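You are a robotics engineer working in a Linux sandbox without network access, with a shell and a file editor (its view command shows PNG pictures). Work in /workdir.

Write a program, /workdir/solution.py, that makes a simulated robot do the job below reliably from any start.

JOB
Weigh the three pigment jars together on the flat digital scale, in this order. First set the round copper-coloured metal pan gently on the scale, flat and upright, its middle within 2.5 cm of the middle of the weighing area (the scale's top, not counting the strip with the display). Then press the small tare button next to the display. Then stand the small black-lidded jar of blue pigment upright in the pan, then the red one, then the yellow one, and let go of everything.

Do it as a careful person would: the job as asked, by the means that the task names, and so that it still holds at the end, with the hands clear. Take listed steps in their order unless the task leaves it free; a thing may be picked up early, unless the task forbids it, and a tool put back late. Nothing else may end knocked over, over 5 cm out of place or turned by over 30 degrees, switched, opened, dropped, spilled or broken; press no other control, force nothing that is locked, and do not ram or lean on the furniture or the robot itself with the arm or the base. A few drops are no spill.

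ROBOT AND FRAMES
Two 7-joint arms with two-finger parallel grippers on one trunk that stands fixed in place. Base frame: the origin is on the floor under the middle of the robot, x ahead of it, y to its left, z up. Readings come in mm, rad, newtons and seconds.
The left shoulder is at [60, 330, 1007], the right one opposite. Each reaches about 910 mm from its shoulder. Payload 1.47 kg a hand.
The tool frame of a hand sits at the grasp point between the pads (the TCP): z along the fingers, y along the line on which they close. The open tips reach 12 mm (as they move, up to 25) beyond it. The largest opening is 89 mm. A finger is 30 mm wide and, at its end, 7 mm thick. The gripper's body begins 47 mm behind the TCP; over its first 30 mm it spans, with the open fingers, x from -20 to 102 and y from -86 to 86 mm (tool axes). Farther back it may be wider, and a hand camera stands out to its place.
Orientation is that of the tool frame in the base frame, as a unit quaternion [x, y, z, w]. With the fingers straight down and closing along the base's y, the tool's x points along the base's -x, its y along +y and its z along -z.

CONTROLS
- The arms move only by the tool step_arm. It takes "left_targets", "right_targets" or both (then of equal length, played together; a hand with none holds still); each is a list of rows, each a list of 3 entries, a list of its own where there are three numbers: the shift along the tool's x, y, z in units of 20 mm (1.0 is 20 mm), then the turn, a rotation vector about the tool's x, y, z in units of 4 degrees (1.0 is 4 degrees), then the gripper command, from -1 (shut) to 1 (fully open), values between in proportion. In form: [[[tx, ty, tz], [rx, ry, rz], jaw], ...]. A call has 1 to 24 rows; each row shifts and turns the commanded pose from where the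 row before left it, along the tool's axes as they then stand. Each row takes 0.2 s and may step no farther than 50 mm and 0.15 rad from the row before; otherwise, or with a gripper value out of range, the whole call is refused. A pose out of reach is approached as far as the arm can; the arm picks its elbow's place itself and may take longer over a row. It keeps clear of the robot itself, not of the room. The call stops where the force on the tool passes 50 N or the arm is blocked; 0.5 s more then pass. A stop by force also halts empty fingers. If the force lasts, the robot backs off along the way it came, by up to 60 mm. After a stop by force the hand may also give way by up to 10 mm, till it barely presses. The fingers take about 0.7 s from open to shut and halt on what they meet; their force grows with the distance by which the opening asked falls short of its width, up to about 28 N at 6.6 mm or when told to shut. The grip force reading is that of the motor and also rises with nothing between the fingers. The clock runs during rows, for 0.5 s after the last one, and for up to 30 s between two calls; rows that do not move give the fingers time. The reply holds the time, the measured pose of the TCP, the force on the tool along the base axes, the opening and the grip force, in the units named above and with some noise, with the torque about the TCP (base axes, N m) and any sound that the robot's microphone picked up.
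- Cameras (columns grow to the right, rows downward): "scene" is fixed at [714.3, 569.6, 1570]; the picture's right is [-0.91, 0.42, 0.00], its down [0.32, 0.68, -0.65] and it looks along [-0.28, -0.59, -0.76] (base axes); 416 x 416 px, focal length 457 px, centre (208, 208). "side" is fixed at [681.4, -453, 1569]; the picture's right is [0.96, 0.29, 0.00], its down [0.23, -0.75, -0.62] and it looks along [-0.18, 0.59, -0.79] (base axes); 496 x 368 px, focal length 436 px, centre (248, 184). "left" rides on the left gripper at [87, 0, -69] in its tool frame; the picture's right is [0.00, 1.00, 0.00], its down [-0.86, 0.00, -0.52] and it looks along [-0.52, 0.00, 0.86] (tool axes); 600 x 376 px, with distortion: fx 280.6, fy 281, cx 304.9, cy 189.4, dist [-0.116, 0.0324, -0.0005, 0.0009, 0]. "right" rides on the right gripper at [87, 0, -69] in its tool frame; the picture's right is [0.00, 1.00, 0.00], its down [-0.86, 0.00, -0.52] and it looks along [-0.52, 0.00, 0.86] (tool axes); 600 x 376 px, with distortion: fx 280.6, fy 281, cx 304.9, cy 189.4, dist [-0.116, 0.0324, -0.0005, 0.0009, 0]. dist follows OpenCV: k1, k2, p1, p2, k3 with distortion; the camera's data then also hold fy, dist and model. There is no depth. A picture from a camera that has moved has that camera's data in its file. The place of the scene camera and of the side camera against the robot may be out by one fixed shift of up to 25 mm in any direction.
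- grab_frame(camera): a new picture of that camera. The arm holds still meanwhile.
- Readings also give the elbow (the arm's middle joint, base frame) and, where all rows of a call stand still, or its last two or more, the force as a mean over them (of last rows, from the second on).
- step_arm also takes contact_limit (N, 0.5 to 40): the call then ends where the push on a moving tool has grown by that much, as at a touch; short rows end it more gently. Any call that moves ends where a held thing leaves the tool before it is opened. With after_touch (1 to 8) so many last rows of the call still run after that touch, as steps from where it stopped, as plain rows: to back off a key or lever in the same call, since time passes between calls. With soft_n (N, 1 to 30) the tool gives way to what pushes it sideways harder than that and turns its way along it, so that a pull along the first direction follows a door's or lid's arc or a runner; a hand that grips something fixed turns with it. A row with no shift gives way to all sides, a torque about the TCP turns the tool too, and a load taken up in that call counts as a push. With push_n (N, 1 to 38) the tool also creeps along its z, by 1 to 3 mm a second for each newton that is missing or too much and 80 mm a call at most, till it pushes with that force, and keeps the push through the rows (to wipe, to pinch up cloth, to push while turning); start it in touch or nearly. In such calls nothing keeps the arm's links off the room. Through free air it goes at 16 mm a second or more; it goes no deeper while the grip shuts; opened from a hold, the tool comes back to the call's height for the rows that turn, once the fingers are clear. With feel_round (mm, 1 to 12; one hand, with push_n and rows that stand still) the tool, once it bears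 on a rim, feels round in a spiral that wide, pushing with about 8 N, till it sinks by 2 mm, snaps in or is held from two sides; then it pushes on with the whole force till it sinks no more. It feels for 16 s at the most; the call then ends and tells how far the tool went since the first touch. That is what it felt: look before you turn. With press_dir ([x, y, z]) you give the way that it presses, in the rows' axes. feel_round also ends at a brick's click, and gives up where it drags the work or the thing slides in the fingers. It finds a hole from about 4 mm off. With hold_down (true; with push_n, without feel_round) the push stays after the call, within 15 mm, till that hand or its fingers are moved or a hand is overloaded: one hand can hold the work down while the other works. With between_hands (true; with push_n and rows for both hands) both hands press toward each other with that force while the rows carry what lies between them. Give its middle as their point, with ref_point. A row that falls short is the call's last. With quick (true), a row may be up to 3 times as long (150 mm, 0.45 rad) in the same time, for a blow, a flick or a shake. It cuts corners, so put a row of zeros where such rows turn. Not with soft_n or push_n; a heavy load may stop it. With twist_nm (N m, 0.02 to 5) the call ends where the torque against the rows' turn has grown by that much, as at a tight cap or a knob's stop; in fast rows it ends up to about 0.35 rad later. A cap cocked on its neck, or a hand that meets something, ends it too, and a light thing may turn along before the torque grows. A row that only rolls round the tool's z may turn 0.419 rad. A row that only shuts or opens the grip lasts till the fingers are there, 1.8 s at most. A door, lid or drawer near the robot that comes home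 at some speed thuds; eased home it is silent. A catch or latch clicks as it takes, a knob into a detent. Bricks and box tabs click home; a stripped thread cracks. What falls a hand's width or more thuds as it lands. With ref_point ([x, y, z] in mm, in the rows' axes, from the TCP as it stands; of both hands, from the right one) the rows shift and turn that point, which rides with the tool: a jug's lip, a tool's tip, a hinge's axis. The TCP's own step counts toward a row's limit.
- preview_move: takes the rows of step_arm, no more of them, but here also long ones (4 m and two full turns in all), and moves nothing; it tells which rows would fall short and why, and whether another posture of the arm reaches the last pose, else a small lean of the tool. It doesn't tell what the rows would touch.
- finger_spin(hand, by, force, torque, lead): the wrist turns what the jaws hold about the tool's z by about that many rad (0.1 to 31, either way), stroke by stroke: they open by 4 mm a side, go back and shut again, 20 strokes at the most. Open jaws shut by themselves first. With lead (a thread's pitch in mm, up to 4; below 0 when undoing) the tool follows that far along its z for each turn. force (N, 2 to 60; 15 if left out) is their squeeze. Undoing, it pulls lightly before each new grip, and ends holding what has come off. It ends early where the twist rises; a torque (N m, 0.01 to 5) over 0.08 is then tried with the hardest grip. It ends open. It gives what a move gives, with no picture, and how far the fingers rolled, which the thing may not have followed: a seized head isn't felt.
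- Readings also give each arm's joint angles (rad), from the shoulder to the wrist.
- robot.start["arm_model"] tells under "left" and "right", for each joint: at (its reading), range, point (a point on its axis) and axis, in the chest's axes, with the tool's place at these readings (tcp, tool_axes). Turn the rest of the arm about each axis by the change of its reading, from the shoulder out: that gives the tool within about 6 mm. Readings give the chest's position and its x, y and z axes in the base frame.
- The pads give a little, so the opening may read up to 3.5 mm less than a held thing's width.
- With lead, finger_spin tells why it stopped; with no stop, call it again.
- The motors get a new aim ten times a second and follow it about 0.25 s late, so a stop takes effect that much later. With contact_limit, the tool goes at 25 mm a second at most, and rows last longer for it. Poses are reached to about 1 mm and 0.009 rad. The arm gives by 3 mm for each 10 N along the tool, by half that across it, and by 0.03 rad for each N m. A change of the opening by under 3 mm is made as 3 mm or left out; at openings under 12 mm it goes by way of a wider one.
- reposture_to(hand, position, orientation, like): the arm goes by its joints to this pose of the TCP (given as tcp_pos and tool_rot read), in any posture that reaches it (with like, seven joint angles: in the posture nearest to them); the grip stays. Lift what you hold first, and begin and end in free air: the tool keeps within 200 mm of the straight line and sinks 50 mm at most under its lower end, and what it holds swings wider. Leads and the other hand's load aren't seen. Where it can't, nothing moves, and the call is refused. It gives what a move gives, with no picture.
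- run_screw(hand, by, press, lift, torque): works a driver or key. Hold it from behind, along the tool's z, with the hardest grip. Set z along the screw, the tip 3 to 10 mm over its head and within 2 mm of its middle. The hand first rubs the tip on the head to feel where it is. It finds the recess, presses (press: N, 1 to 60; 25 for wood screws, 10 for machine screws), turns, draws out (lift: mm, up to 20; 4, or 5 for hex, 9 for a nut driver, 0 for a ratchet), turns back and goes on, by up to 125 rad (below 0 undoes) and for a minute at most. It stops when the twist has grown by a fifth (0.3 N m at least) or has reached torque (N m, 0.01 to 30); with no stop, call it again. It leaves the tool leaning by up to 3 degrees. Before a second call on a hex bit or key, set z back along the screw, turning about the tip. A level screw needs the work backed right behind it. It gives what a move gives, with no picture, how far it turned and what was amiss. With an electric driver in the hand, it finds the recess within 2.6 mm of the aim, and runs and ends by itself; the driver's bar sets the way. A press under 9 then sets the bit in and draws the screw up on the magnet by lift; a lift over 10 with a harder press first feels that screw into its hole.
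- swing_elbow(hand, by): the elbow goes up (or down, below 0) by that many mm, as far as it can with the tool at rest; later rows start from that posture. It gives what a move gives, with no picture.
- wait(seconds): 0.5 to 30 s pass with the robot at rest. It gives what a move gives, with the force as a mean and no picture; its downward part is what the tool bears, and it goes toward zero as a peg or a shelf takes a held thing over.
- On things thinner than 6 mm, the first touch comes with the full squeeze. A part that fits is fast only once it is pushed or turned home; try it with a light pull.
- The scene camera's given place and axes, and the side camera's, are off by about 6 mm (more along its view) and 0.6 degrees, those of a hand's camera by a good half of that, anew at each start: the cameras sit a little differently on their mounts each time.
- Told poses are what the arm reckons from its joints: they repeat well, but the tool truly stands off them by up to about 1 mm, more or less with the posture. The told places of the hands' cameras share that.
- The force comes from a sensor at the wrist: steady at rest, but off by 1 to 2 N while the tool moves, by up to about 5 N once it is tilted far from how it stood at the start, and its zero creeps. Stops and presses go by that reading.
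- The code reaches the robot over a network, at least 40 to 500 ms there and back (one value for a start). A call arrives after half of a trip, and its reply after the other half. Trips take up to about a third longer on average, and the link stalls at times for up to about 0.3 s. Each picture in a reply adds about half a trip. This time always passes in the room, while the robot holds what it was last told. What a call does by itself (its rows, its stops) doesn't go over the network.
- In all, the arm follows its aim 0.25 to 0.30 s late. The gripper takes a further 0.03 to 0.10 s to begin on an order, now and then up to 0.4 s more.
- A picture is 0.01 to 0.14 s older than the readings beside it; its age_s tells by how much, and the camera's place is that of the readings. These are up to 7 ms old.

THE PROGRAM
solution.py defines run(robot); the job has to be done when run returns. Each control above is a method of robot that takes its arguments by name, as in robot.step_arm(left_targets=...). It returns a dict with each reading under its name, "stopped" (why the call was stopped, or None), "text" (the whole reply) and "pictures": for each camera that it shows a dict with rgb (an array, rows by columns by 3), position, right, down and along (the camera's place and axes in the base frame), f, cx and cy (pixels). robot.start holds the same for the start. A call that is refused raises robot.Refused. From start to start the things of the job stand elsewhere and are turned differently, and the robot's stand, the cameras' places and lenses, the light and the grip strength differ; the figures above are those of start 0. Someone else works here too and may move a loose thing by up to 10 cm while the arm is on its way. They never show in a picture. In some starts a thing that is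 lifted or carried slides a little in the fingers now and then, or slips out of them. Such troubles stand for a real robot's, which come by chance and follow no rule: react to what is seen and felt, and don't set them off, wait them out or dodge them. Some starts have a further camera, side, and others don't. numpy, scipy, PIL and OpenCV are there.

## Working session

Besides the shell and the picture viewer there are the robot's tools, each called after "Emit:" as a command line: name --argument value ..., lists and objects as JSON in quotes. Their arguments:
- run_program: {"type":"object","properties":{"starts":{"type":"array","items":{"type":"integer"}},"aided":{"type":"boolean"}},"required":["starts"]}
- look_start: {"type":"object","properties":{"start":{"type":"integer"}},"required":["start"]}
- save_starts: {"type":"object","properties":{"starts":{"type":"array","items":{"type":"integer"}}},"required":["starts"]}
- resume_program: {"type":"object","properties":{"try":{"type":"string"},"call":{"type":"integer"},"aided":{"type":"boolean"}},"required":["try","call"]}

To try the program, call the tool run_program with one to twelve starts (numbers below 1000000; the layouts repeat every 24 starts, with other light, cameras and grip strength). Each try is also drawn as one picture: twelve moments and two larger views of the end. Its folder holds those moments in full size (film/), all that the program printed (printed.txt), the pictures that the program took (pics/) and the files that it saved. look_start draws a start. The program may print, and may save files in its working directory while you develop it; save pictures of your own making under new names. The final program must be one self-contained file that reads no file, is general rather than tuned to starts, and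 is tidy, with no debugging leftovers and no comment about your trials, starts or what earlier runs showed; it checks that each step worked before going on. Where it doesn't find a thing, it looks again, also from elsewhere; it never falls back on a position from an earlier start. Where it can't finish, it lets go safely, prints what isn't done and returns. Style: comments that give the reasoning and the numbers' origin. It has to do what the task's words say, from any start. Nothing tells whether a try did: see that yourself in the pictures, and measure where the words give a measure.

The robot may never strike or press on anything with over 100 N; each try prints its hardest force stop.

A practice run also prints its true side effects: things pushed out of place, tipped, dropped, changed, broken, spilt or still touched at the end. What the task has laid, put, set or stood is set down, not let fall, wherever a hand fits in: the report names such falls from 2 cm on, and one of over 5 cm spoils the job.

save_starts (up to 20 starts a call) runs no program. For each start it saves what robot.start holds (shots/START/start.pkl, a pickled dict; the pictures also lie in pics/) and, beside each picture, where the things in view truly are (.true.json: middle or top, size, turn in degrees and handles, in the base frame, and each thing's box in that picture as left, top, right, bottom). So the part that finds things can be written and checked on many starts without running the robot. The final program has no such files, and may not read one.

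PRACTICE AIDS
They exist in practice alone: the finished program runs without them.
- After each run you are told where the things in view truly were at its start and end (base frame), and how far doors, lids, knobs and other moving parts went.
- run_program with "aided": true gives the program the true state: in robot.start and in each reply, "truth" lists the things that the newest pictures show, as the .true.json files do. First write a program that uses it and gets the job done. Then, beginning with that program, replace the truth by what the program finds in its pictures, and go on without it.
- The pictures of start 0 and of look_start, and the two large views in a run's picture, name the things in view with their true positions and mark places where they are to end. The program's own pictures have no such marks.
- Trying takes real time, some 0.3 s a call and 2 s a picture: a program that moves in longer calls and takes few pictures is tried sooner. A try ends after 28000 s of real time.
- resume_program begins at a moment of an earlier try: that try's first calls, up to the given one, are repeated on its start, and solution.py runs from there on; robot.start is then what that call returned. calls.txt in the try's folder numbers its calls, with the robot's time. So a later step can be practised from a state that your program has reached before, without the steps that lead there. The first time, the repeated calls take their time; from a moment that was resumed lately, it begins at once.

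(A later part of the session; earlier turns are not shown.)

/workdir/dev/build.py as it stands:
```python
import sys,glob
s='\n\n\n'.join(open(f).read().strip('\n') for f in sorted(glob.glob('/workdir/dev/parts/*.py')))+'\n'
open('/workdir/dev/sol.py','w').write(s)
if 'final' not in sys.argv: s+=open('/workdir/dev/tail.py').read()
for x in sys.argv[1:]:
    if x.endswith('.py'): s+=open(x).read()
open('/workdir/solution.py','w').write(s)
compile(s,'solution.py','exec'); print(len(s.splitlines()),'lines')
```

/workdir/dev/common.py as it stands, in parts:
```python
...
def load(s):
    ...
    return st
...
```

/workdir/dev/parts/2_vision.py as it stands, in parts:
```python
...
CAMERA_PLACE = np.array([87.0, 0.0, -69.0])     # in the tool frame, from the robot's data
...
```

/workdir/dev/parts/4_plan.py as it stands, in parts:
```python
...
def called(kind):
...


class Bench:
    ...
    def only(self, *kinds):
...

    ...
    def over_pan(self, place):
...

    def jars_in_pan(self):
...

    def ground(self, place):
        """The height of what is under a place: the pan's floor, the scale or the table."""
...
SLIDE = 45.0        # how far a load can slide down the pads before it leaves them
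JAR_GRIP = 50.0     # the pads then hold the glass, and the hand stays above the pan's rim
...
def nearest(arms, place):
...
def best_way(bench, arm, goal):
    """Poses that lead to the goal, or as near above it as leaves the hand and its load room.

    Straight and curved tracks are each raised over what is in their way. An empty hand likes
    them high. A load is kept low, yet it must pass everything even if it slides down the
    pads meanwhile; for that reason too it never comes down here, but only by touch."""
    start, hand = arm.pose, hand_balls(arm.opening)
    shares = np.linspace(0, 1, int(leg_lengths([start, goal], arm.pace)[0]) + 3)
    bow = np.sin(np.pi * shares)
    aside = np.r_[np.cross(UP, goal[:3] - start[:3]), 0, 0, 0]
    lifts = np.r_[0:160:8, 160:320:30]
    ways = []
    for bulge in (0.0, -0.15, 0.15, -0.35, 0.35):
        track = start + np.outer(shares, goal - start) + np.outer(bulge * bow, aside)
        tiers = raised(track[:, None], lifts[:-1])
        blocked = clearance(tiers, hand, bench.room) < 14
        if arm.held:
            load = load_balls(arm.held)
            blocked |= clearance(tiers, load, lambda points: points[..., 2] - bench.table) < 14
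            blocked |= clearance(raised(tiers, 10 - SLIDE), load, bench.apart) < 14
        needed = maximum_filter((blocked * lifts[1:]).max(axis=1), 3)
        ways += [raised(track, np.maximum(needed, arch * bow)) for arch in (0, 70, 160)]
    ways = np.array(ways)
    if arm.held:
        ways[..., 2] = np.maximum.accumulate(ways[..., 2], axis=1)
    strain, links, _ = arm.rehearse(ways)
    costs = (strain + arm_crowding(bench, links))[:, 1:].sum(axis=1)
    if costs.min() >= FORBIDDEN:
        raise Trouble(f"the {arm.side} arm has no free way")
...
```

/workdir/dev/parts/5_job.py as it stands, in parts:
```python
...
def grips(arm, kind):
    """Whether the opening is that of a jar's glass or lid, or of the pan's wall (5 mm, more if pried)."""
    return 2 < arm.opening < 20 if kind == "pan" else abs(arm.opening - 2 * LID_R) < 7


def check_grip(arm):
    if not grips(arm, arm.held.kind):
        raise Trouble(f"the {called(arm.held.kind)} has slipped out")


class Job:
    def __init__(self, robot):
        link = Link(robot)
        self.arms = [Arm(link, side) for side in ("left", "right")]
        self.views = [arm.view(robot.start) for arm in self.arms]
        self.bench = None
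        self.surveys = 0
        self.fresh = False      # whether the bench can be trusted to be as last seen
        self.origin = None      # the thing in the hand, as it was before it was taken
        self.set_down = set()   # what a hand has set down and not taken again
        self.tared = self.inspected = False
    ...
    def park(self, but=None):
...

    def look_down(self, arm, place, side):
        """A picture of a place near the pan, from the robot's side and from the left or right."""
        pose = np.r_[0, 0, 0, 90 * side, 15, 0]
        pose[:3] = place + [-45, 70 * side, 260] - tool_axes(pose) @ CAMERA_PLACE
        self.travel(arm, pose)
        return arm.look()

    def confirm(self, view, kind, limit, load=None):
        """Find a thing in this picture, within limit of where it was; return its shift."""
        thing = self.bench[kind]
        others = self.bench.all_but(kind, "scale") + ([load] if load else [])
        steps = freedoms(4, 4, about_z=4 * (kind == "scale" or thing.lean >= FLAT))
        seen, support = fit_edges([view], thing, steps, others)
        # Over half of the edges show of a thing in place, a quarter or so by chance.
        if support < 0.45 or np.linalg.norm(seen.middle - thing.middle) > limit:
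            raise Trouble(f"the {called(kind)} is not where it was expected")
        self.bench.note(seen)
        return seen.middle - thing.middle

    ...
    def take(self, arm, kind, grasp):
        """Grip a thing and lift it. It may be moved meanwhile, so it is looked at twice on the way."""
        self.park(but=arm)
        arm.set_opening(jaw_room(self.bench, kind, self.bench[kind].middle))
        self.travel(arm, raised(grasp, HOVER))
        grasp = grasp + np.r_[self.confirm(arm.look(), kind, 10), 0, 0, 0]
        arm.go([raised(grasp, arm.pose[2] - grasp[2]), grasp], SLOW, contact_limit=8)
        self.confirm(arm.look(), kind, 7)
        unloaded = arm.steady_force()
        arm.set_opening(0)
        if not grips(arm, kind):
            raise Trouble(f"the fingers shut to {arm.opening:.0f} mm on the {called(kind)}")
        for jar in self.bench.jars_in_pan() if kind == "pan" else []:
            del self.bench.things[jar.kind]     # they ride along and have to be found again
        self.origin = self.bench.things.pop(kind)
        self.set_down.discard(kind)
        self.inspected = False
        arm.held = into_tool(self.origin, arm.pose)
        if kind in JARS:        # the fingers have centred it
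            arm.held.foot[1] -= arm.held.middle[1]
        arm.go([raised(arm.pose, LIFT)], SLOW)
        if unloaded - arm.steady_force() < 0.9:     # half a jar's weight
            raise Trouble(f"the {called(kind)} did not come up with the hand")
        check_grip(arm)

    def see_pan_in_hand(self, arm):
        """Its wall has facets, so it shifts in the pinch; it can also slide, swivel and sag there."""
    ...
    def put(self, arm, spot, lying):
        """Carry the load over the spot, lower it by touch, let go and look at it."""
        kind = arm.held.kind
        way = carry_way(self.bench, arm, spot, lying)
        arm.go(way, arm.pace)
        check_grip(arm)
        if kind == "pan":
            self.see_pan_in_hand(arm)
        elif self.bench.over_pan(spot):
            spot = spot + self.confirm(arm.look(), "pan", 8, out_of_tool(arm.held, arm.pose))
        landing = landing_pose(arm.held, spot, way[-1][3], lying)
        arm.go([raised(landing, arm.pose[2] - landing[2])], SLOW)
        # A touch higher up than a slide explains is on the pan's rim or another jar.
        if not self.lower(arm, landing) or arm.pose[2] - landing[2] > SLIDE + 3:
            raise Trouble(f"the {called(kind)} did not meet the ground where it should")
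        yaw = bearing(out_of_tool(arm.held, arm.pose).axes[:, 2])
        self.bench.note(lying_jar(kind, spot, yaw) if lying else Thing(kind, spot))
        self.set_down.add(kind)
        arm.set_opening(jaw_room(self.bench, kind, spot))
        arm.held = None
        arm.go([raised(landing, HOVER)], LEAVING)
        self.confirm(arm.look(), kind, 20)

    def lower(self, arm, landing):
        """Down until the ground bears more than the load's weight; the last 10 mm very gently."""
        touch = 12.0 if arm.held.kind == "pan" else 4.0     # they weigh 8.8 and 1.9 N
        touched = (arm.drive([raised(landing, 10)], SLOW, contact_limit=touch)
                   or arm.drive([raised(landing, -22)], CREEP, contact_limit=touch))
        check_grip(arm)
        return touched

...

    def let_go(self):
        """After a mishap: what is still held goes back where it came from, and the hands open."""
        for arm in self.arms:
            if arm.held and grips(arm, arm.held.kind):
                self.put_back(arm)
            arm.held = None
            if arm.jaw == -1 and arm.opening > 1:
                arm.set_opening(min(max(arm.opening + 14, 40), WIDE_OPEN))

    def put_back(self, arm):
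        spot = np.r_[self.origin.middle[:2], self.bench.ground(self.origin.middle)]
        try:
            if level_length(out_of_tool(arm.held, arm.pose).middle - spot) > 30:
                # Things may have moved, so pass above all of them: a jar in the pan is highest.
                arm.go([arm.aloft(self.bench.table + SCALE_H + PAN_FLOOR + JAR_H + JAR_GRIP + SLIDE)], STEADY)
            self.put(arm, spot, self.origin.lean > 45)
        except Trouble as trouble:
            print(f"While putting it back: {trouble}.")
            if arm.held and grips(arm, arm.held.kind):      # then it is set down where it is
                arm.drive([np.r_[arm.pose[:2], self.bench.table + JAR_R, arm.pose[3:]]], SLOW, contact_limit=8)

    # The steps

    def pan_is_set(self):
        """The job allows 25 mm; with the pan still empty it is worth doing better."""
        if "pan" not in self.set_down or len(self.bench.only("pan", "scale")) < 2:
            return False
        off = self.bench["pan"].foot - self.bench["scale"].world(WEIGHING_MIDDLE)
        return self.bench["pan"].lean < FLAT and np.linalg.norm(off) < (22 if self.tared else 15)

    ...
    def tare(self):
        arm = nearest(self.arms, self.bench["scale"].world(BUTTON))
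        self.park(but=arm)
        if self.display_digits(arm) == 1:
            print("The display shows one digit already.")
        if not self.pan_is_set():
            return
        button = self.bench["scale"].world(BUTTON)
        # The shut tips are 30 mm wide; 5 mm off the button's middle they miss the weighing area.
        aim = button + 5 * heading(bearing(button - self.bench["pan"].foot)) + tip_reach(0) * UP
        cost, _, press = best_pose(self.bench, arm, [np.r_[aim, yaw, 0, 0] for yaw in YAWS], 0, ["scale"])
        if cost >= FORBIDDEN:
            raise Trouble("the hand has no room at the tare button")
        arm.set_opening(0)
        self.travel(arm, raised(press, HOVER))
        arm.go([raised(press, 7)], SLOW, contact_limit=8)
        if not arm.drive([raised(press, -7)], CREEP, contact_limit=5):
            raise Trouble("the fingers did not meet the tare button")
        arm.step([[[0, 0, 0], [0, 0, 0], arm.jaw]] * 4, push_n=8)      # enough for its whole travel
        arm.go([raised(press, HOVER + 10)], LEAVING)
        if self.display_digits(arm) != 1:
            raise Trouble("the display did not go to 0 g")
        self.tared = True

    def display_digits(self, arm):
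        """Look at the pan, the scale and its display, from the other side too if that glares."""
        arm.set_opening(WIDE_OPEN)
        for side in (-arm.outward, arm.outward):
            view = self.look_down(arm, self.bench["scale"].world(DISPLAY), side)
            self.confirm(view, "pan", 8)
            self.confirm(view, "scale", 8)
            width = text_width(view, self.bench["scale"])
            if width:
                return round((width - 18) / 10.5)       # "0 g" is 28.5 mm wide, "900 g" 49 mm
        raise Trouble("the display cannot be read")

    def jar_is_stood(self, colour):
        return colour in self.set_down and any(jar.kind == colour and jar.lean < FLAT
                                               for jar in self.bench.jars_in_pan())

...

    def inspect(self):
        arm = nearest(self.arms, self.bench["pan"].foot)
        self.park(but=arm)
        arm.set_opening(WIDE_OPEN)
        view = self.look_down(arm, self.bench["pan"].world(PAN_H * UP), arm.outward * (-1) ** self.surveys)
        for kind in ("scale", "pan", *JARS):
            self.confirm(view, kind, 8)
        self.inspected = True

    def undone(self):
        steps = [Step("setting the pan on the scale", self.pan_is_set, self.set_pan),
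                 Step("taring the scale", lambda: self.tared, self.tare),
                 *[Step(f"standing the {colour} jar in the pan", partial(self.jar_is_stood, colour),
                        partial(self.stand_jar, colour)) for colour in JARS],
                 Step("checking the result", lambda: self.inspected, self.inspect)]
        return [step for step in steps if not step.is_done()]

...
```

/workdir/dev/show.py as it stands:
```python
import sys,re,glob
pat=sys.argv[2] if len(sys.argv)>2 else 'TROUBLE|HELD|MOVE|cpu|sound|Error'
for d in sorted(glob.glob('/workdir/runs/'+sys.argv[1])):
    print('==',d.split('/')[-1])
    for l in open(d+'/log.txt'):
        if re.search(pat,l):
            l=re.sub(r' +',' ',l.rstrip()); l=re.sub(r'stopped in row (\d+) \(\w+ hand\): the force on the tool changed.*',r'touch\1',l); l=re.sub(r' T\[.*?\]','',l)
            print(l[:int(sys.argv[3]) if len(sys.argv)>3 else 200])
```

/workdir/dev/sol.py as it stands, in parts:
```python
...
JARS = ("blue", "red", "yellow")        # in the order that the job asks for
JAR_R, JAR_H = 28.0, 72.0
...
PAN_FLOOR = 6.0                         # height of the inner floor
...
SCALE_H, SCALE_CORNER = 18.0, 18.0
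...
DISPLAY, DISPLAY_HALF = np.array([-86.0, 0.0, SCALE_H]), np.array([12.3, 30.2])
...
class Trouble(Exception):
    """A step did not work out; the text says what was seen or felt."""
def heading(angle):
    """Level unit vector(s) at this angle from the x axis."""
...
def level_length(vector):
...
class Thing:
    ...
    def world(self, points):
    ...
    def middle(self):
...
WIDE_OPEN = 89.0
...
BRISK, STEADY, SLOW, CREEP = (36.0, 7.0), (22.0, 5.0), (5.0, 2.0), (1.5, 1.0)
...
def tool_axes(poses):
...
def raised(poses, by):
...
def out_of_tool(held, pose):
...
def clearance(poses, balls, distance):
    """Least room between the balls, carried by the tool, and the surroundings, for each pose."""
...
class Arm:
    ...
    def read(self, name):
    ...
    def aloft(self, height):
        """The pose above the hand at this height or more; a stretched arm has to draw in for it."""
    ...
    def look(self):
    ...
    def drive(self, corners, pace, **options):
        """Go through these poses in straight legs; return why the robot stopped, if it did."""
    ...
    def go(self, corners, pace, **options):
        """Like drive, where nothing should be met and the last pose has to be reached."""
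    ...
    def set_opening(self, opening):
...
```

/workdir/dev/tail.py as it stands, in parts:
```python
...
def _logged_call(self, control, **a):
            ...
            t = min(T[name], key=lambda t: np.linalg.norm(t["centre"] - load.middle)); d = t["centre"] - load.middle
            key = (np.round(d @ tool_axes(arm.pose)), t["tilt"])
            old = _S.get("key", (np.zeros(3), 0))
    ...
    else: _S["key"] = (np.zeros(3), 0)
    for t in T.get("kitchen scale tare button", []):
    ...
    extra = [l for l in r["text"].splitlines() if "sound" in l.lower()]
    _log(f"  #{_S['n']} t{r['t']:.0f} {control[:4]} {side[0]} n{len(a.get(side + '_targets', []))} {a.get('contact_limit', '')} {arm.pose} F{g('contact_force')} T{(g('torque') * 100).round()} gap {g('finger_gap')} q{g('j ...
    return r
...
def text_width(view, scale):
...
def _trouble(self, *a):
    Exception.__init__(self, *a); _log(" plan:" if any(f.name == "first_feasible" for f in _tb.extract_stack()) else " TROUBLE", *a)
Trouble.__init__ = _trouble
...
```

View /workdir/dev/a.png

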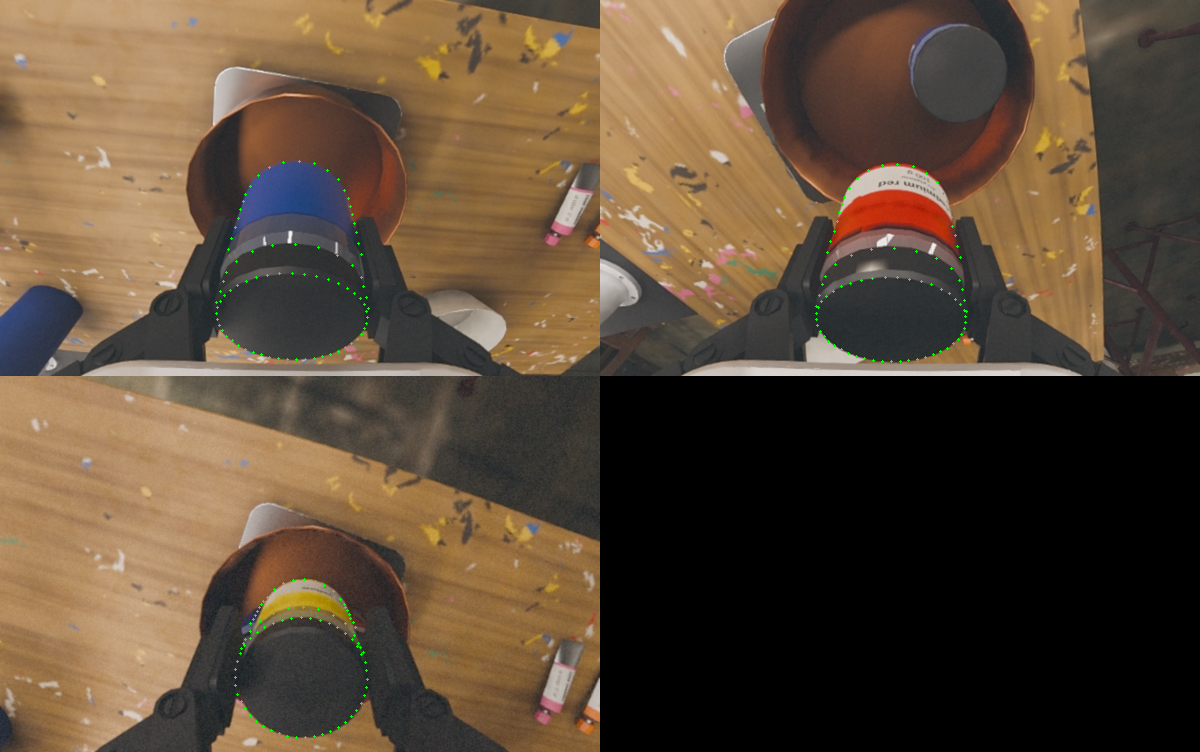

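```bash
cd /workdir/dev; python3 - <<'E'
def sub(f,a,b,c=1):
    s=open('parts/'+f).read(); assert a in s,(f,a); open('parts/'+f,'w').write(s.replace(a,b,c))
def cut(f,a,b,new):
    s=open('parts/'+f).read(); i=s.index(a); j=s.index(b,i); open('parts/'+f,'w').write(s[:i]+new+s[j:])
sub('4_plan.py','''            blocked |= clearance(tiers, load, lambda points: points[..., 2] - bench.table) < 14
            blocked |= clearance(raised(tiers, 10 - SLIDE), load, bench.apart) < 14
''','''            blocked |= clearance(tiers, load, bench.room) < 14
            blocked |= clearance(raised(tiers, 10 - SLIDE), load, partial(bench.apart, but=props)) < 14
''')
sub('4_plan.py','''    lifts = np.r_[0:160:8, 160:320:30]
''','''    lifts = np.r_[0:160:8, 160:320:30]
    # A pan that slides tips out of the pinch unless the scale is close enough to prop it up.
    props = ["scale"] if arm.held and arm.held.kind == "pan" else []
''')
sub('5_job.py','''def check_grip(arm):
    if not grips(arm, arm.held.kind):
        raise Trouble(f"the {called(arm.held.kind)} has slipped out")
''','''def check_grip(arm):
    if not grips(arm, arm.held.kind):
        raise Trouble(f"the {called(arm.held.kind)} has slipped out")


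def carry_pan(arm, way):
    """In legs of some 20 mm, since a pan that has slid drags and would shove the scale along.

    It then pries the fingers apart, and the ground takes over part of its tipping moment."""
    opening, moment = arm.opening, level_length(arm.read("torque"))
    for pose in way[1:]:
        arm.go([pose], arm.pace)
        if abs(arm.opening - opening) > 1 or level_length(arm.read("torque")) < 0.7 * moment:
            raise Trouble("the pan has slid in the fingers")
''')
sub('5_job.py','''        arm.go(way, arm.pace)
        check_grip(arm)
        if kind == "pan":
            self.see_pan_in_hand(arm)
        elif self.bench.over_pan(spot):
            spot = spot + self.confirm(arm.look(), "pan", 8, out_of_tool(arm.held, arm.pose))
''','''        if kind == "pan":
            carry_pan(arm, way)
            self.see_pan_in_hand(arm)
        else:
            arm.go(way, arm.pace)
            check_grip(arm)
            if self.bench.over_pan(spot):
                spot = spot + self.confirm(arm.look(), "pan", 8, out_of_tool(arm.held, arm.pose))
''')
cut('5_job.py','    def let_go(self):','    # The steps','''    def let_go(self):
        """After a mishap: what is still held is set down, and the hands open."""
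        for arm in self.arms:
            if arm.held and arm.held.kind in JARS and grips(arm, arm.held.kind):
                self.put_back(arm)
            # The pan may be held by its very rim, so it is safest set down right where it is.
            if arm.held and grips(arm, arm.held.kind):
                arm.drive([np.r_[arm.pose[:2], self.bench.table + JAR_R, arm.pose[3:]]], SLOW,
                          contact_limit=touch_force(arm.held))
            arm.held = None
            if arm.jaw == -1 and arm.opening > 1:
                arm.set_opening(min(max(arm.opening + 14, 40), WIDE_OPEN))

    def put_back(self, arm):
        """Return a jar to where it was taken; things may have moved, so pass above all of them."""
        spot = np.r_[self.origin.middle[:2], self.bench.ground(self.origin.middle)]
        highest = self.bench.table + SCALE_H + PAN_FLOOR + JAR_H        # a jar in the pan
        try:
            if level_length(out_of_tool(arm.held, arm.pose).middle - spot) > 30:
                arm.go([arm.aloft(highest + JAR_GRIP + SLIDE)], arm.pace)
            self.put(arm, spot, self.origin.lean > 45)
        except Trouble as trouble:
            print(f"While putting it back: {trouble}.")

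''')
sub('5_job.py','''        """Down until the ground bears more than the load's weight; the last 10 mm very gently."""
        touch = 12.0 if arm.held.kind == "pan" else 4.0     # they weigh 8.8 and 1.9 N
''','''        """Down until the ground bears the load; the last 10 mm very gently."""
        touch = touch_force(arm.held)
''')
sub('5_job.py','''def check_grip(arm):''','''def touch_force(load):
    """Its weight (8.8 N for the pan, 1.9 N for a jar) and more than the sensor's error on top."""
    return 12.0 if load.kind == "pan" else 4.0


def check_grip(arm):''')
cut('5_job.py','    def look_down(','    def confirm(','')
cut('5_job.py','    def display_digits(','    def jar_is_stood(','''    def check_scale(self, arm):
        """Confirm the scale and all that is on it; return how many digits its display shows.

        The camera is on the robot's side, to see past the pan's rim. If the display glares
        or the arm cannot get there, it looks from another angle."""
        self.park(but=arm)
        arm.set_opening(WIDE_OPEN)
        for yaw in arm.outward * np.array([-90, 90, -60, 60]):
            eye = self.bench["scale"].world(DISPLAY) + [-45, 0, 260] + 70 * heading(yaw)
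            pose = np.r_[eye, yaw, 15, 0]
            pose[:3] -= tool_axes(pose) @ CAMERA_PLACE
            try:
                way = best_way(self.bench, arm, pose)
            except Trouble:
                continue
            arm.go(way, arm.pace)
            view = arm.look()
            for thing in self.bench.only("scale", "pan") + self.bench.jars_in_pan():
                self.confirm(view, thing.kind, 8)
            if width := text_width(view, self.bench["scale"]):
                return round((width - 18) / 10.5)       # "0 g" is 28.5 mm wide, "900 g" 49 mm
        raise Trouble("the display cannot be read")

''')
sub('5_job.py','''        self.park(but=arm)
        if self.display_digits(arm) == 1:
            print("The display shows one digit already.")
        if not self.pan_is_set():
            return
''','''        self.check_scale(arm)
        if not self.pan_is_set():       # this closer look says otherwise
            return
''')
sub('5_job.py','self.display_digits(arm) != 1','self.check_scale(arm) != 1')
cut('5_job.py','    def inspect(self):','    def undone(','''    def inspect(self):
        if self.check_scale(nearest(self.arms, self.bench["pan"].foot)) != 3:
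            raise Trouble("the display does not show the jars' weight")
        self.inspected = True

''')
sub('5_job.py','return 2 < arm.opening < 20','return 1.5 < arm.opening < 20')
s=open('tail.py').read()
s=s.replace("gap {g('finger_gap')} q","gap {g('finger_gap')} G{g('grasp_force')} q").replace('f.name == "first_feasible"','f.name == "first_feasible" or "best_way(self.bench, arm, pose)" in (f.line or "")')
open('tail.py','w').write(s)
E
python3 build.py; grep -h 'step . n2 .*gap [-0-9]\.' ../runs/012*/log.txt | grep -o 'gap [-0-9.]*' | sort | uniq -c | head -20
```

```text
1637 lines
     11 gap 0.0
      3 gap 2.9
      2 gap 3.5
      1 gap 5.6
      1 gap 6.7
      3 gap 6.8
      2 gap 7.1
      2 gap 7.2
      2 gap 7.3
      2 gap 7.5
      3 gap 7.6
```

Emit:
run_program --starts '[17,19,41,65]' --aided true

```text
start 17: the program ran to its end; ended at 328 s after 152 calls; force stops 0; side effects: none; picture: runs/013_start17/film.png
truly, at the start (base frame, mm): warmer pan middle [325.0, -119.0, 810.0], turned 129.0 degrees; kitchen scale pan top [668.0, -158.0, 798.0], turned -90.0 degrees; kitchen scale tare button middle [564.0, -213.0, 799.0], slid to -0.0 (shut 0.0, open 2.0); pigment jar middle [599.0, 211.0, 816.0], turned 178.0 degrees; warmer pan top [325.0, -119.0, 786.0], turned 129.0 degrees; pigment jar middle [531.0, 72.0, 816.0], turned 127.0 degrees; pigment jar middle [746.0, 127.0, 816.0], turned -70.0 degrees; flat brush middle [359.0, 172.0, 892.0], turned -69.0 degrees; round brush middle [367.0, 181.0, 887.0], turned -68.0 degrees; flat brush middle [346.0, 177.0, 878.0], turned -71.0 degrees; brush tin middle [350.0, 197.0, 842.0], turned 90.0 degrees; mixing bowl middle [450.0, -428.0, 806.0], turned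 90.0 degrees; kitchen scale middle [650.0, -158.0, 789.0], turned -90.0 degrees
truly, at the end (base frame, mm): warmer pan middle [673.0, -157.0, 828.0], turned 129.0 degrees; kitchen scale pan top [668.0, -158.0, 798.0], turned -90.0 degrees; kitchen scale tare button middle [564.0, -213.0, 799.0], slid to -0.0 (shut 0.0, open 2.0); pigment jar middle [642.0, -128.0, 840.0], turned -122.0 degrees; warmer pan top [673.0, -157.0, 804.0], turned 129.0 degrees; pigment jar middle [664.0, -194.0, 840.0], turned 125.0 degrees; pigment jar middle [709.0, -140.0, 840.0], turned -67.0 degrees; mixing bowl middle [450.0, -428.0, 806.0], turned 90.0 degrees; round brush middle [367.0, 181.0, 887.0], turned -68.0 degrees; flat brush middle [359.0, 172.0, 892.0], turned -69.0 degrees; flat brush middle [346.0, 177.0, 878.0], turned -71.0 degrees; brush tin middle [350.0, 197.0, 842.0], turned 90.0 degrees; paint tube middle [681.0, -498.0, 792.0], turned -177.0 degrees
truly, parts that move: kitchen scale tare button slides from 0 (shut) to 2 (open) mm: -0 at the start, -0 to 2 on the way, -0 at the end
All done.

start 19: the program ran to its end; ended at 572 s after 285 calls; force stops 0; side effects: none; picture: runs/013_start19/film.png
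truly, at the start (base frame, mm): warmer pan middle [340.0, -29.0, 810.0], turned 101.0 degrees; kitchen scale pan top [706.0, -100.0, 798.0], turned -90.0 degrees; kitchen scale tare button middle [602.0, -155.0, 799.0], slid to -0.0 (shut 0.0, open 2.0); pigment jar middle [581.0, 278.0, 816.0], turned -130.0 degrees; warmer pan top [340.0, -29.0, 786.0], turned 101.0 degrees; pigment jar middle [558.0, 129.0, 816.0], turned 0.0 degrees; pigment jar middle [756.0, 154.0, 816.0], turned -18.0 degrees; flat brush middle [397.0, 230.0, 892.0], turned -69.0 degrees; round brush middle [406.0, 239.0, 887.0], turned -68.0 degrees; flat brush middle [384.0, 235.0, 878.0], turned -71.0 degrees; brush tin middle [388.0, 255.0, 842.0], turned 90.0 degrees; mixing bowl middle [488.0, -370.0, 806.0], turned 90.0 degrees
truly, at the end (base frame, mm): warmer pan middle [706.0, -100.0, 828.0], turned 88.0 degrees; kitchen scale pan top [706.0, -100.0, 798.0], turned -90.0 degrees; kitchen scale tare button middle [602.0, -155.0, 799.0], slid to -0.0 (shut 0.0, open 2.0); pigment jar middle [701.0, -140.0, 840.0], turned -149.0 degrees; warmer pan top [706.0, -100.0, 804.0], turned 88.0 degrees; pigment jar middle [745.0, -83.0, 840.0], turned -46.0 degrees; pigment jar middle [677.0, -74.0, 840.0], turned 8.0 degrees; round brush middle [406.0, 239.0, 887.0], turned -68.0 degrees; flat brush middle [397.0, 230.0, 892.0], turned -69.0 degrees; flat brush middle [384.0, 235.0, 878.0], turned -71.0 degrees; mixing bowl middle [488.0, -370.0, 806.0], turned 90.0 degrees; brush tin middle [388.0, 255.0, 842.0], turned 90.0 degrees
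truly, parts that move: kitchen scale tare button slides from 0 (shut) to 2 (open) mm: -0 at the start, -0 to 2 on the way, -0 at the end
While setting the pan on the scale: the pan has slid in the fingers.
While standing the blue jar in the pan: the blue jar is not where it was expected.
While standing the red jar in the pan: the red jar is not where it was expected.
While standing the red jar in the pan: the right hand ended 133 mm off its aim (stopped in row 8 (right hand): the held thing left the tool; the commanded pose is now the measured one).
All done.

start 41: the program ran to its end; ended at 386 s after 187 calls; force stops 0; side effects: none; picture: runs/013_start41/film.png
truly, at the start (base frame, mm): warmer pan middle [325.0, -119.0, 810.0], turned 129.0 degrees; kitchen scale pan top [668.0, -158.0, 798.0], turned -90.0 degrees; kitchen scale tare button middle [564.0, -213.0, 799.0], slid to -0.0 (shut 0.0, open 2.0); pigment jar middle [599.0, 211.0, 816.0], turned 178.0 degrees; warmer pan top [325.0, -119.0, 786.0], turned 129.0 degrees; pigment jar middle [531.0, 72.0, 816.0], turned 127.0 degrees; pigment jar middle [746.0, 127.0, 816.0], turned -70.0 degrees; flat brush middle [359.0, 172.0, 892.0], turned -69.0 degrees; round brush middle [367.0, 181.0, 887.0], turned -68.0 degrees; flat brush middle [346.0, 177.0, 878.0], turned -71.0 degrees; brush tin middle [350.0, 197.0, 842.0], turned 90.0 degrees; mixing bowl middle [450.0, -428.0, 806.0], turned 90.0 degrees; kitchen scale middle [650.0, -158.0, 789.0], turned -90.0 degrees
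truly, at the end (base frame, mm): warmer pan middle [668.0, -158.0, 828.0], turned 126.0 degrees; kitchen scale pan top [668.0, -158.0, 798.0], turned -90.0 degrees; kitchen scale tare button middle [564.0, -213.0, 799.0], slid to -0.0 (shut 0.0, open 2.0); pigment jar middle [638.0, -127.0, 840.0], turned -122.0 degrees; warmer pan top [668.0, -158.0, 804.0], turned 126.0 degrees; pigment jar middle [660.0, -195.0, 840.0], turned 117.0 degrees; pigment jar middle [706.0, -144.0, 840.0], turned -46.0 degrees; mixing bowl middle [450.0, -428.0, 806.0], turned 90.0 degrees; round brush middle [367.0, 181.0, 887.0], turned -68.0 degrees; flat brush middle [359.0, 172.0, 892.0], turned -69.0 degrees; flat brush middle [346.0, 177.0, 878.0], turned -71.0 degrees; brush tin middle [350.0, 197.0, 842.0], turned 90.0 degrees; paint tube middle [681.0, -498.0, 792.0], turned -177.0 degrees
truly, parts that move: kitchen scale tare button slides from 0 (shut) to 2 (open) mm: -0 at the start, -0 to 2 on the way, -0 at the end
While setting the pan on the scale: the pan has slid in the fingers.
All done.

start 65: the program ran to its end; ended at 310 s after 152 calls; force stops 0; side effects: none; picture: runs/013_start65/film.png
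truly, at the start (base frame, mm): warmer pan middle [325.0, -119.0, 810.0], turned 129.0 degrees; kitchen scale pan top [668.0, -158.0, 798.0], turned -90.0 degrees; kitchen scale tare button middle [564.0, -213.0, 799.0], slid to -0.0 (shut 0.0, open 2.0); pigment jar middle [599.0, 211.0, 816.0], turned 178.0 degrees; warmer pan top [325.0, -119.0, 786.0], turned 129.0 degrees; pigment jar middle [531.0, 72.0, 816.0], turned 127.0 degrees; pigment jar middle [746.0, 127.0, 816.0], turned -70.0 degrees; flat brush middle [359.0, 172.0, 892.0], turned -69.0 degrees; round brush middle [367.0, 181.0, 887.0], turned -68.0 degrees; flat brush middle [346.0, 177.0, 878.0], turned -71.0 degrees; brush tin middle [350.0, 197.0, 842.0], turned 90.0 degrees; kitchen scale middle [650.0, -158.0, 789.0], turned -90.0 degrees; mixing bowl middle [450.0, -428.0, 806.0], turned 90.0 degrees
truly, at the end (base frame, mm): warmer pan middle [669.0, -158.0, 828.0], turned 127.0 degrees; kitchen scale pan top [668.0, -158.0, 798.0], turned -90.0 degrees; kitchen scale tare button middle [564.0, -213.0, 799.0], slid to -0.0 (shut 0.0, open 2.0); pigment jar middle [641.0, -130.0, 840.0], turned -122.0 degrees; warmer pan top [669.0, -158.0, 804.0], turned 127.0 degrees; pigment jar middle [661.0, -194.0, 840.0], turned 126.0 degrees; pigment jar middle [709.0, -146.0, 840.0], turned -95.0 degrees; mixing bowl middle [450.0, -428.0, 806.0], turned 90.0 degrees; round brush middle [367.0, 181.0, 887.0], turned -68.0 degrees; flat brush middle [359.0, 172.0, 892.0], turned -69.0 degrees; flat brush middle [346.0, 177.0, 878.0], turned -71.0 degrees; brush tin middle [350.0, 197.0, 842.0], turned 90.0 degrees; paint tube middle [681.0, -498.0, 792.0], turned -177.0 degrees
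truly, parts that move: kitchen scale tare button slides from 0 (shut) to 2 (open) mm: -0 at the start, -0 to 2 on the way, -0 at the end
All done.
```

```bash
cd /workdir/dev; python3 show.py '013_start[14][19]' 'HELD|TROUBLE|TRUTH|MOVE|sound|^   (pan|scale)|TEXT' 170; for s in 19 41; do python3 show.py "013_start$s" '.' 150 | sed 's/ q\[.*//' | grep -B5 -A3 'has slid'; done; grep -h 'gap [3-7]\.[0-9] G' ../runs/013*/log.txt | grep wait | grep -o 'gap.*G[0-9.]*'
```

```text
== 013_start19
 scale [686.6 -99.6 779.4] lean 0 err [-1.4 0.4 -0.6] tilt 0
 pan [338.2 -28.8 779.4] lean 0 err [-1.8 0.2 -0.6] tilt 0
 MOVE pan cost 0.46 right grasp [ 367.2 -108.7 821.4 20. 0. 8. ] spot [704.6 -99.6 797.4]
 HELD off(tool) [ 6. 1. -2.] 2
 HELD off(tool) [6. 1. 3.] 2
 TRUTH warmer pan [475.0, -52.0, 810.0] 0
 scale [ 686.7 -100.1 779.4] lean 0 err [-1.3 -0.1 -0.6] tilt 0
 pan [474.1 -51.6 779.4] lean 0 err [-0.9 0.4 -0.6] tilt 0
 MOVE pan cost 0.41 right grasp [ 474.1 -136.6 821.4 0. 0. 8. ] spot [ 704.7 -100.1 797.4]
 HELD off(tool) [ 3. -0. -2.] 2
 HELD off(tool) [0. 0. 1.] 1
 TRUTH warmer pan [706.0, -100.0, 828.0] 0
 TEXT 48.5
 TEXT 28.0
 MOVE blue cost 2.06 left grasp [ 579.2 278.8 829.4 -130. 20. 0. ] spot [675.4 -74.6 803.4]
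 scale [ 687.2 -100.5 779.4] lean 0 err [-0.8 -0.5 -0.6] tilt 0
 pan [704.9 -99.8 797.4] lean 0 err [-1.1 0.2 -0.6] tilt 0
 MOVE blue cost 2.37 left grasp [579.5 279.5 829.4 110. 10. 0. ] spot [444. 44. 779.4]
 TRUTH pigment jar [445.0, 44.0, 816.0] 0
 MOVE blue cost 1.00 right grasp [443.6 42.5 829.4 60. 0. 0. ] spot [ 697.5 -140.1 803.4]
 HELD off(tool) [-1. 0. 17.] 0
 TRUTH pigment jar [701.0, -140.0, 840.0] 0
 MOVE red cost 1.23 right grasp [556.8 129.2 829.4 30. 20. 0. ] spot [743.3 -82.7 803.4]
 TRUTH pigment jar [650.0, 100.0, 816.0] 0
 scale [ 687.2 -100.4 779.4] lean 0 err [-0.8 -0.4 -0.6] tilt 0
 pan [ 705.1 -100.5 797.4] lean 0 err [-0.9 -0.5 -0.6] tilt 0
 MOVE red cost 1.23 right grasp [649.1 100.1 829.4 30. 20. 0. ] spot [742.4 -83.4 803.4]
 HELD off(tool) [-42. -13. 109.] 0
 TRUTH pigment jar [675.0, 45.0, 816.0] 0
 scale [ 687.2 -100.7 779.4] lean 0 err [-0.8 -0.7 -0.6] tilt 0
 pan [704.6 -99.7 797.4] lean 0 err [-1.4 0.3 -0.6] tilt 0
 MOVE red cost 1.58 right grasp [674.1 45.8 829.4 80. 20. 0. ] spot [741.8 -82.6 803.4]
 TRUTH pigment jar [745.0, -83.0, 840.0] 0
 MOVE yellow cost 3.27 left grasp [755.2 154.9 829.4 20. 20. 0. ] spot [480. 53. 779.4]
 TRUTH pigment jar [482.0, 54.0, 816.0] 0
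 MOVE yellow cost 1.06 right grasp [480.2 53.9 829.4 -40. 0. 0. ] spot [674. -74.2 803.4]
 HELD off(tool) [ 3. -0. 0.] 0
 TRUTH pigment jar [677.0, -74.0, 840.0] 0
 TEXT 48.5
== 013_start41
 scale [ 650.8 -157.8 779.5] lean 0 err [ 0.8 0.2 -0.5] tilt 0
 pan [ 324.9 -118.4 779.5] lean 0 err [-0.1 0.6 -0.5] tilt 0
 MOVE pan cost 0.42 right grasp [310.1 -34.7 821.5 10. 0. -8. ] spot [ 668.8 -157.8 797.5]
 HELD off(tool) [ 0. -2. 16.] 4
 HELD off(tool) [ 0. 0. 10.] 1
 TRUTH warmer pan [568.0, -148.0, 828.0] 0
 scale [ 650.7 -159.2 779.5] lean 0 err [ 0.7 -1.2 -0.5] tilt 0
 pan [ 568.9 -147.9 797.5] lean 0 err [ 0.9 0.1 -0.5] tilt 0
 MOVE pan cost 0.23 right grasp [554.1 -64.2 839.5 10. 0. -8. ] spot [ 668.7 -159.2 797.5]
 HELD off(tool) [-1. -0. -3.] 2
 HELD off(tool) [-0. -1. -0.] 0
 TRUTH warmer pan [668.0, -158.0, 828.0] 0
 TEXT 48.0
 TEXT 28.0
 MOVE blue cost 2.18 left grasp [ 599.4 211.1 829.5 -100. 20. 0. ] spot [ 640. -130.3 803.5]
 TRUTH pigment jar [638.0, -127.0, 840.0] 0
 MOVE red cost 0.81 right grasp [531.7 72.3 829.5 90. 0. 0. ] spot [ 656.8 -196.8 803.5]
 TRUTH pigment jar [660.0, -195.0, 840.0] 0
 MOVE yellow cost 2.02 left grasp [746.5 127.4 829.5 -10. 10. 0. ] spot [396. -67. 779.5]
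 TRUTH pigment jar [396.0, -66.0, 816.0] 0
 MOVE yellow cost 0.71 right grasp [395.7 -66.9 829.5 20. 10. 0. ] spot [ 707.3 -141.6 803.5]
 TRUTH pigment jar [706.0, -144.0, 840.0] 0
 TEXT 48.5
 #36 t73 step r n2 [ 426.3 -124. 845.8 16.8 -0.1 7.9] F[ 0.1 0.5 -8.3] gap 5.3 G27.1
 #37 t74 step r n2 [ 446.3 -128.5 848.2 15.3 0.2 7.8] F[-0.1 0.3 -8.7] gap 5.3 G26.9
 #38 t76 step r n2 [ 466. -132.3 848.2 14.3 -0.3 8. ] F[-0.1 0.3 -9. ] gap 5.3 G26.5
 HELD off(tool) [6. 1. 3.] 2
 #39 t77 step r n3 [ 486.1 -136.5 857.8 12.9 -0.3 7.8] F[ 0. 0.5 -8.5] gap 2.6 G25.4
 plan: the pan has slid in the fingers
 #40 t80 step r n12 12.0 [ 486.7 -137. 827.1 12.8 -0.3 7.8] F[-0.2 -0.3 -7.3] gap 3.3 G25.7
 #41 t82 step r n2 [ 485.9 -137.4 826.9 12.8 -0.3 7.9] F[0.2 0.3 0.3] gap 39.9 G0.1
 #42 t87 step r n21 [ 430. -469.1 1150.8 -70.2 10. 0.2] F[0.2 0.4 0.3] gap 39.9 G0.1
 #42 t83 step r n2 [493.3 -56.7 861.5 9.9 0.1 -7.4] F[-0.3 0.3 -8.9] gap 7.2 G21.8
 #43 t84 step r n2 [513. -58. 863.3 9.9 0.1 -7.4] F[-0.2 0.2 -8.8] gap 7.2 G22.3
 #44 t85 step r n2 [533.9 -60.7 862.3 9.8 0.2 -7.5] F[ 0.7 -0.1 -9.3] gap 7.2 G22.2
 HELD off(tool) [ 0. -2. 16.] 4
 #45 t86 step r n2 [554. -62.5 862.8 9.9 0.2 -7.5] F[ 0.1 0.7 -8.5] gap 9.5 G22.5
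 plan: the pan has slid in the fingers
 HELD off(tool) [ 0. 0. 10.] 1
 #46 t88 step r n13 12.0 [554.1 -62.3 851. 9.9 0.3 -7.7] F[ 0.3 -0.4 -6.5] gap 7.5 G21.5
 #47 t90 step r n2 [553.6 -62.5 851.1 10.4 0.1 -7.3] F[-0.1 -0.2 0.1] gap 40.5 G0.1
gap 7.1 G28.1
gap 5.3 G27.3
gap 7.3 G28.1
gap 6.8 G21.6
gap 7.0 G27.9
```

```bash
cd /workdir; ls; ls dev dev/parts; wc -l dev/parts/* solution.py; ls runs 2>/dev/null | tail -30
```

```text
dev
pics
runs
shots
solution.py
start0
dev:
a.png
b.png
build.py
cal0.py
cal005.pkl
common.py
explib.py
kin.py
lay.py
m_left0.png
m_left1.png
m_right0.png
m_right1.png
m_scene0.png
m_scene1.png
mont.py
parts
parts_010
rec.py
sab1.py
shape.py
show.py
sol.py
surv.py
t1.py
t10.py
t11.py
t2.py
t3.py
t4.py
t5.py
t6.py
t7.py
t8.py
t9.py
tail.py

dev/parts:
1_things.py
2_vision.py
3_arm.py
4_plan.py
5_job.py
   185 dev/parts/1_things.py
   462 dev/parts/2_vision.py
   282 dev/parts/3_arm.py
   297 dev/parts/4_plan.py
   314 dev/parts/5_job.py
  1637 solution.py
  3177 total
009_start5
009_start6
010_start10
010_start14
010_start21
010_start22
010_start23
010_start4
010_start7
010_start8
011_start1
011_start13
011_start3
011_start7
012_start11
012_start12
012_start14
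012_start15
012_start16
012_start17
012_start18
012_start19
012_start20
012_start21
012_start22
012_start9
013_start17
013_start19
013_start41
013_start65
```

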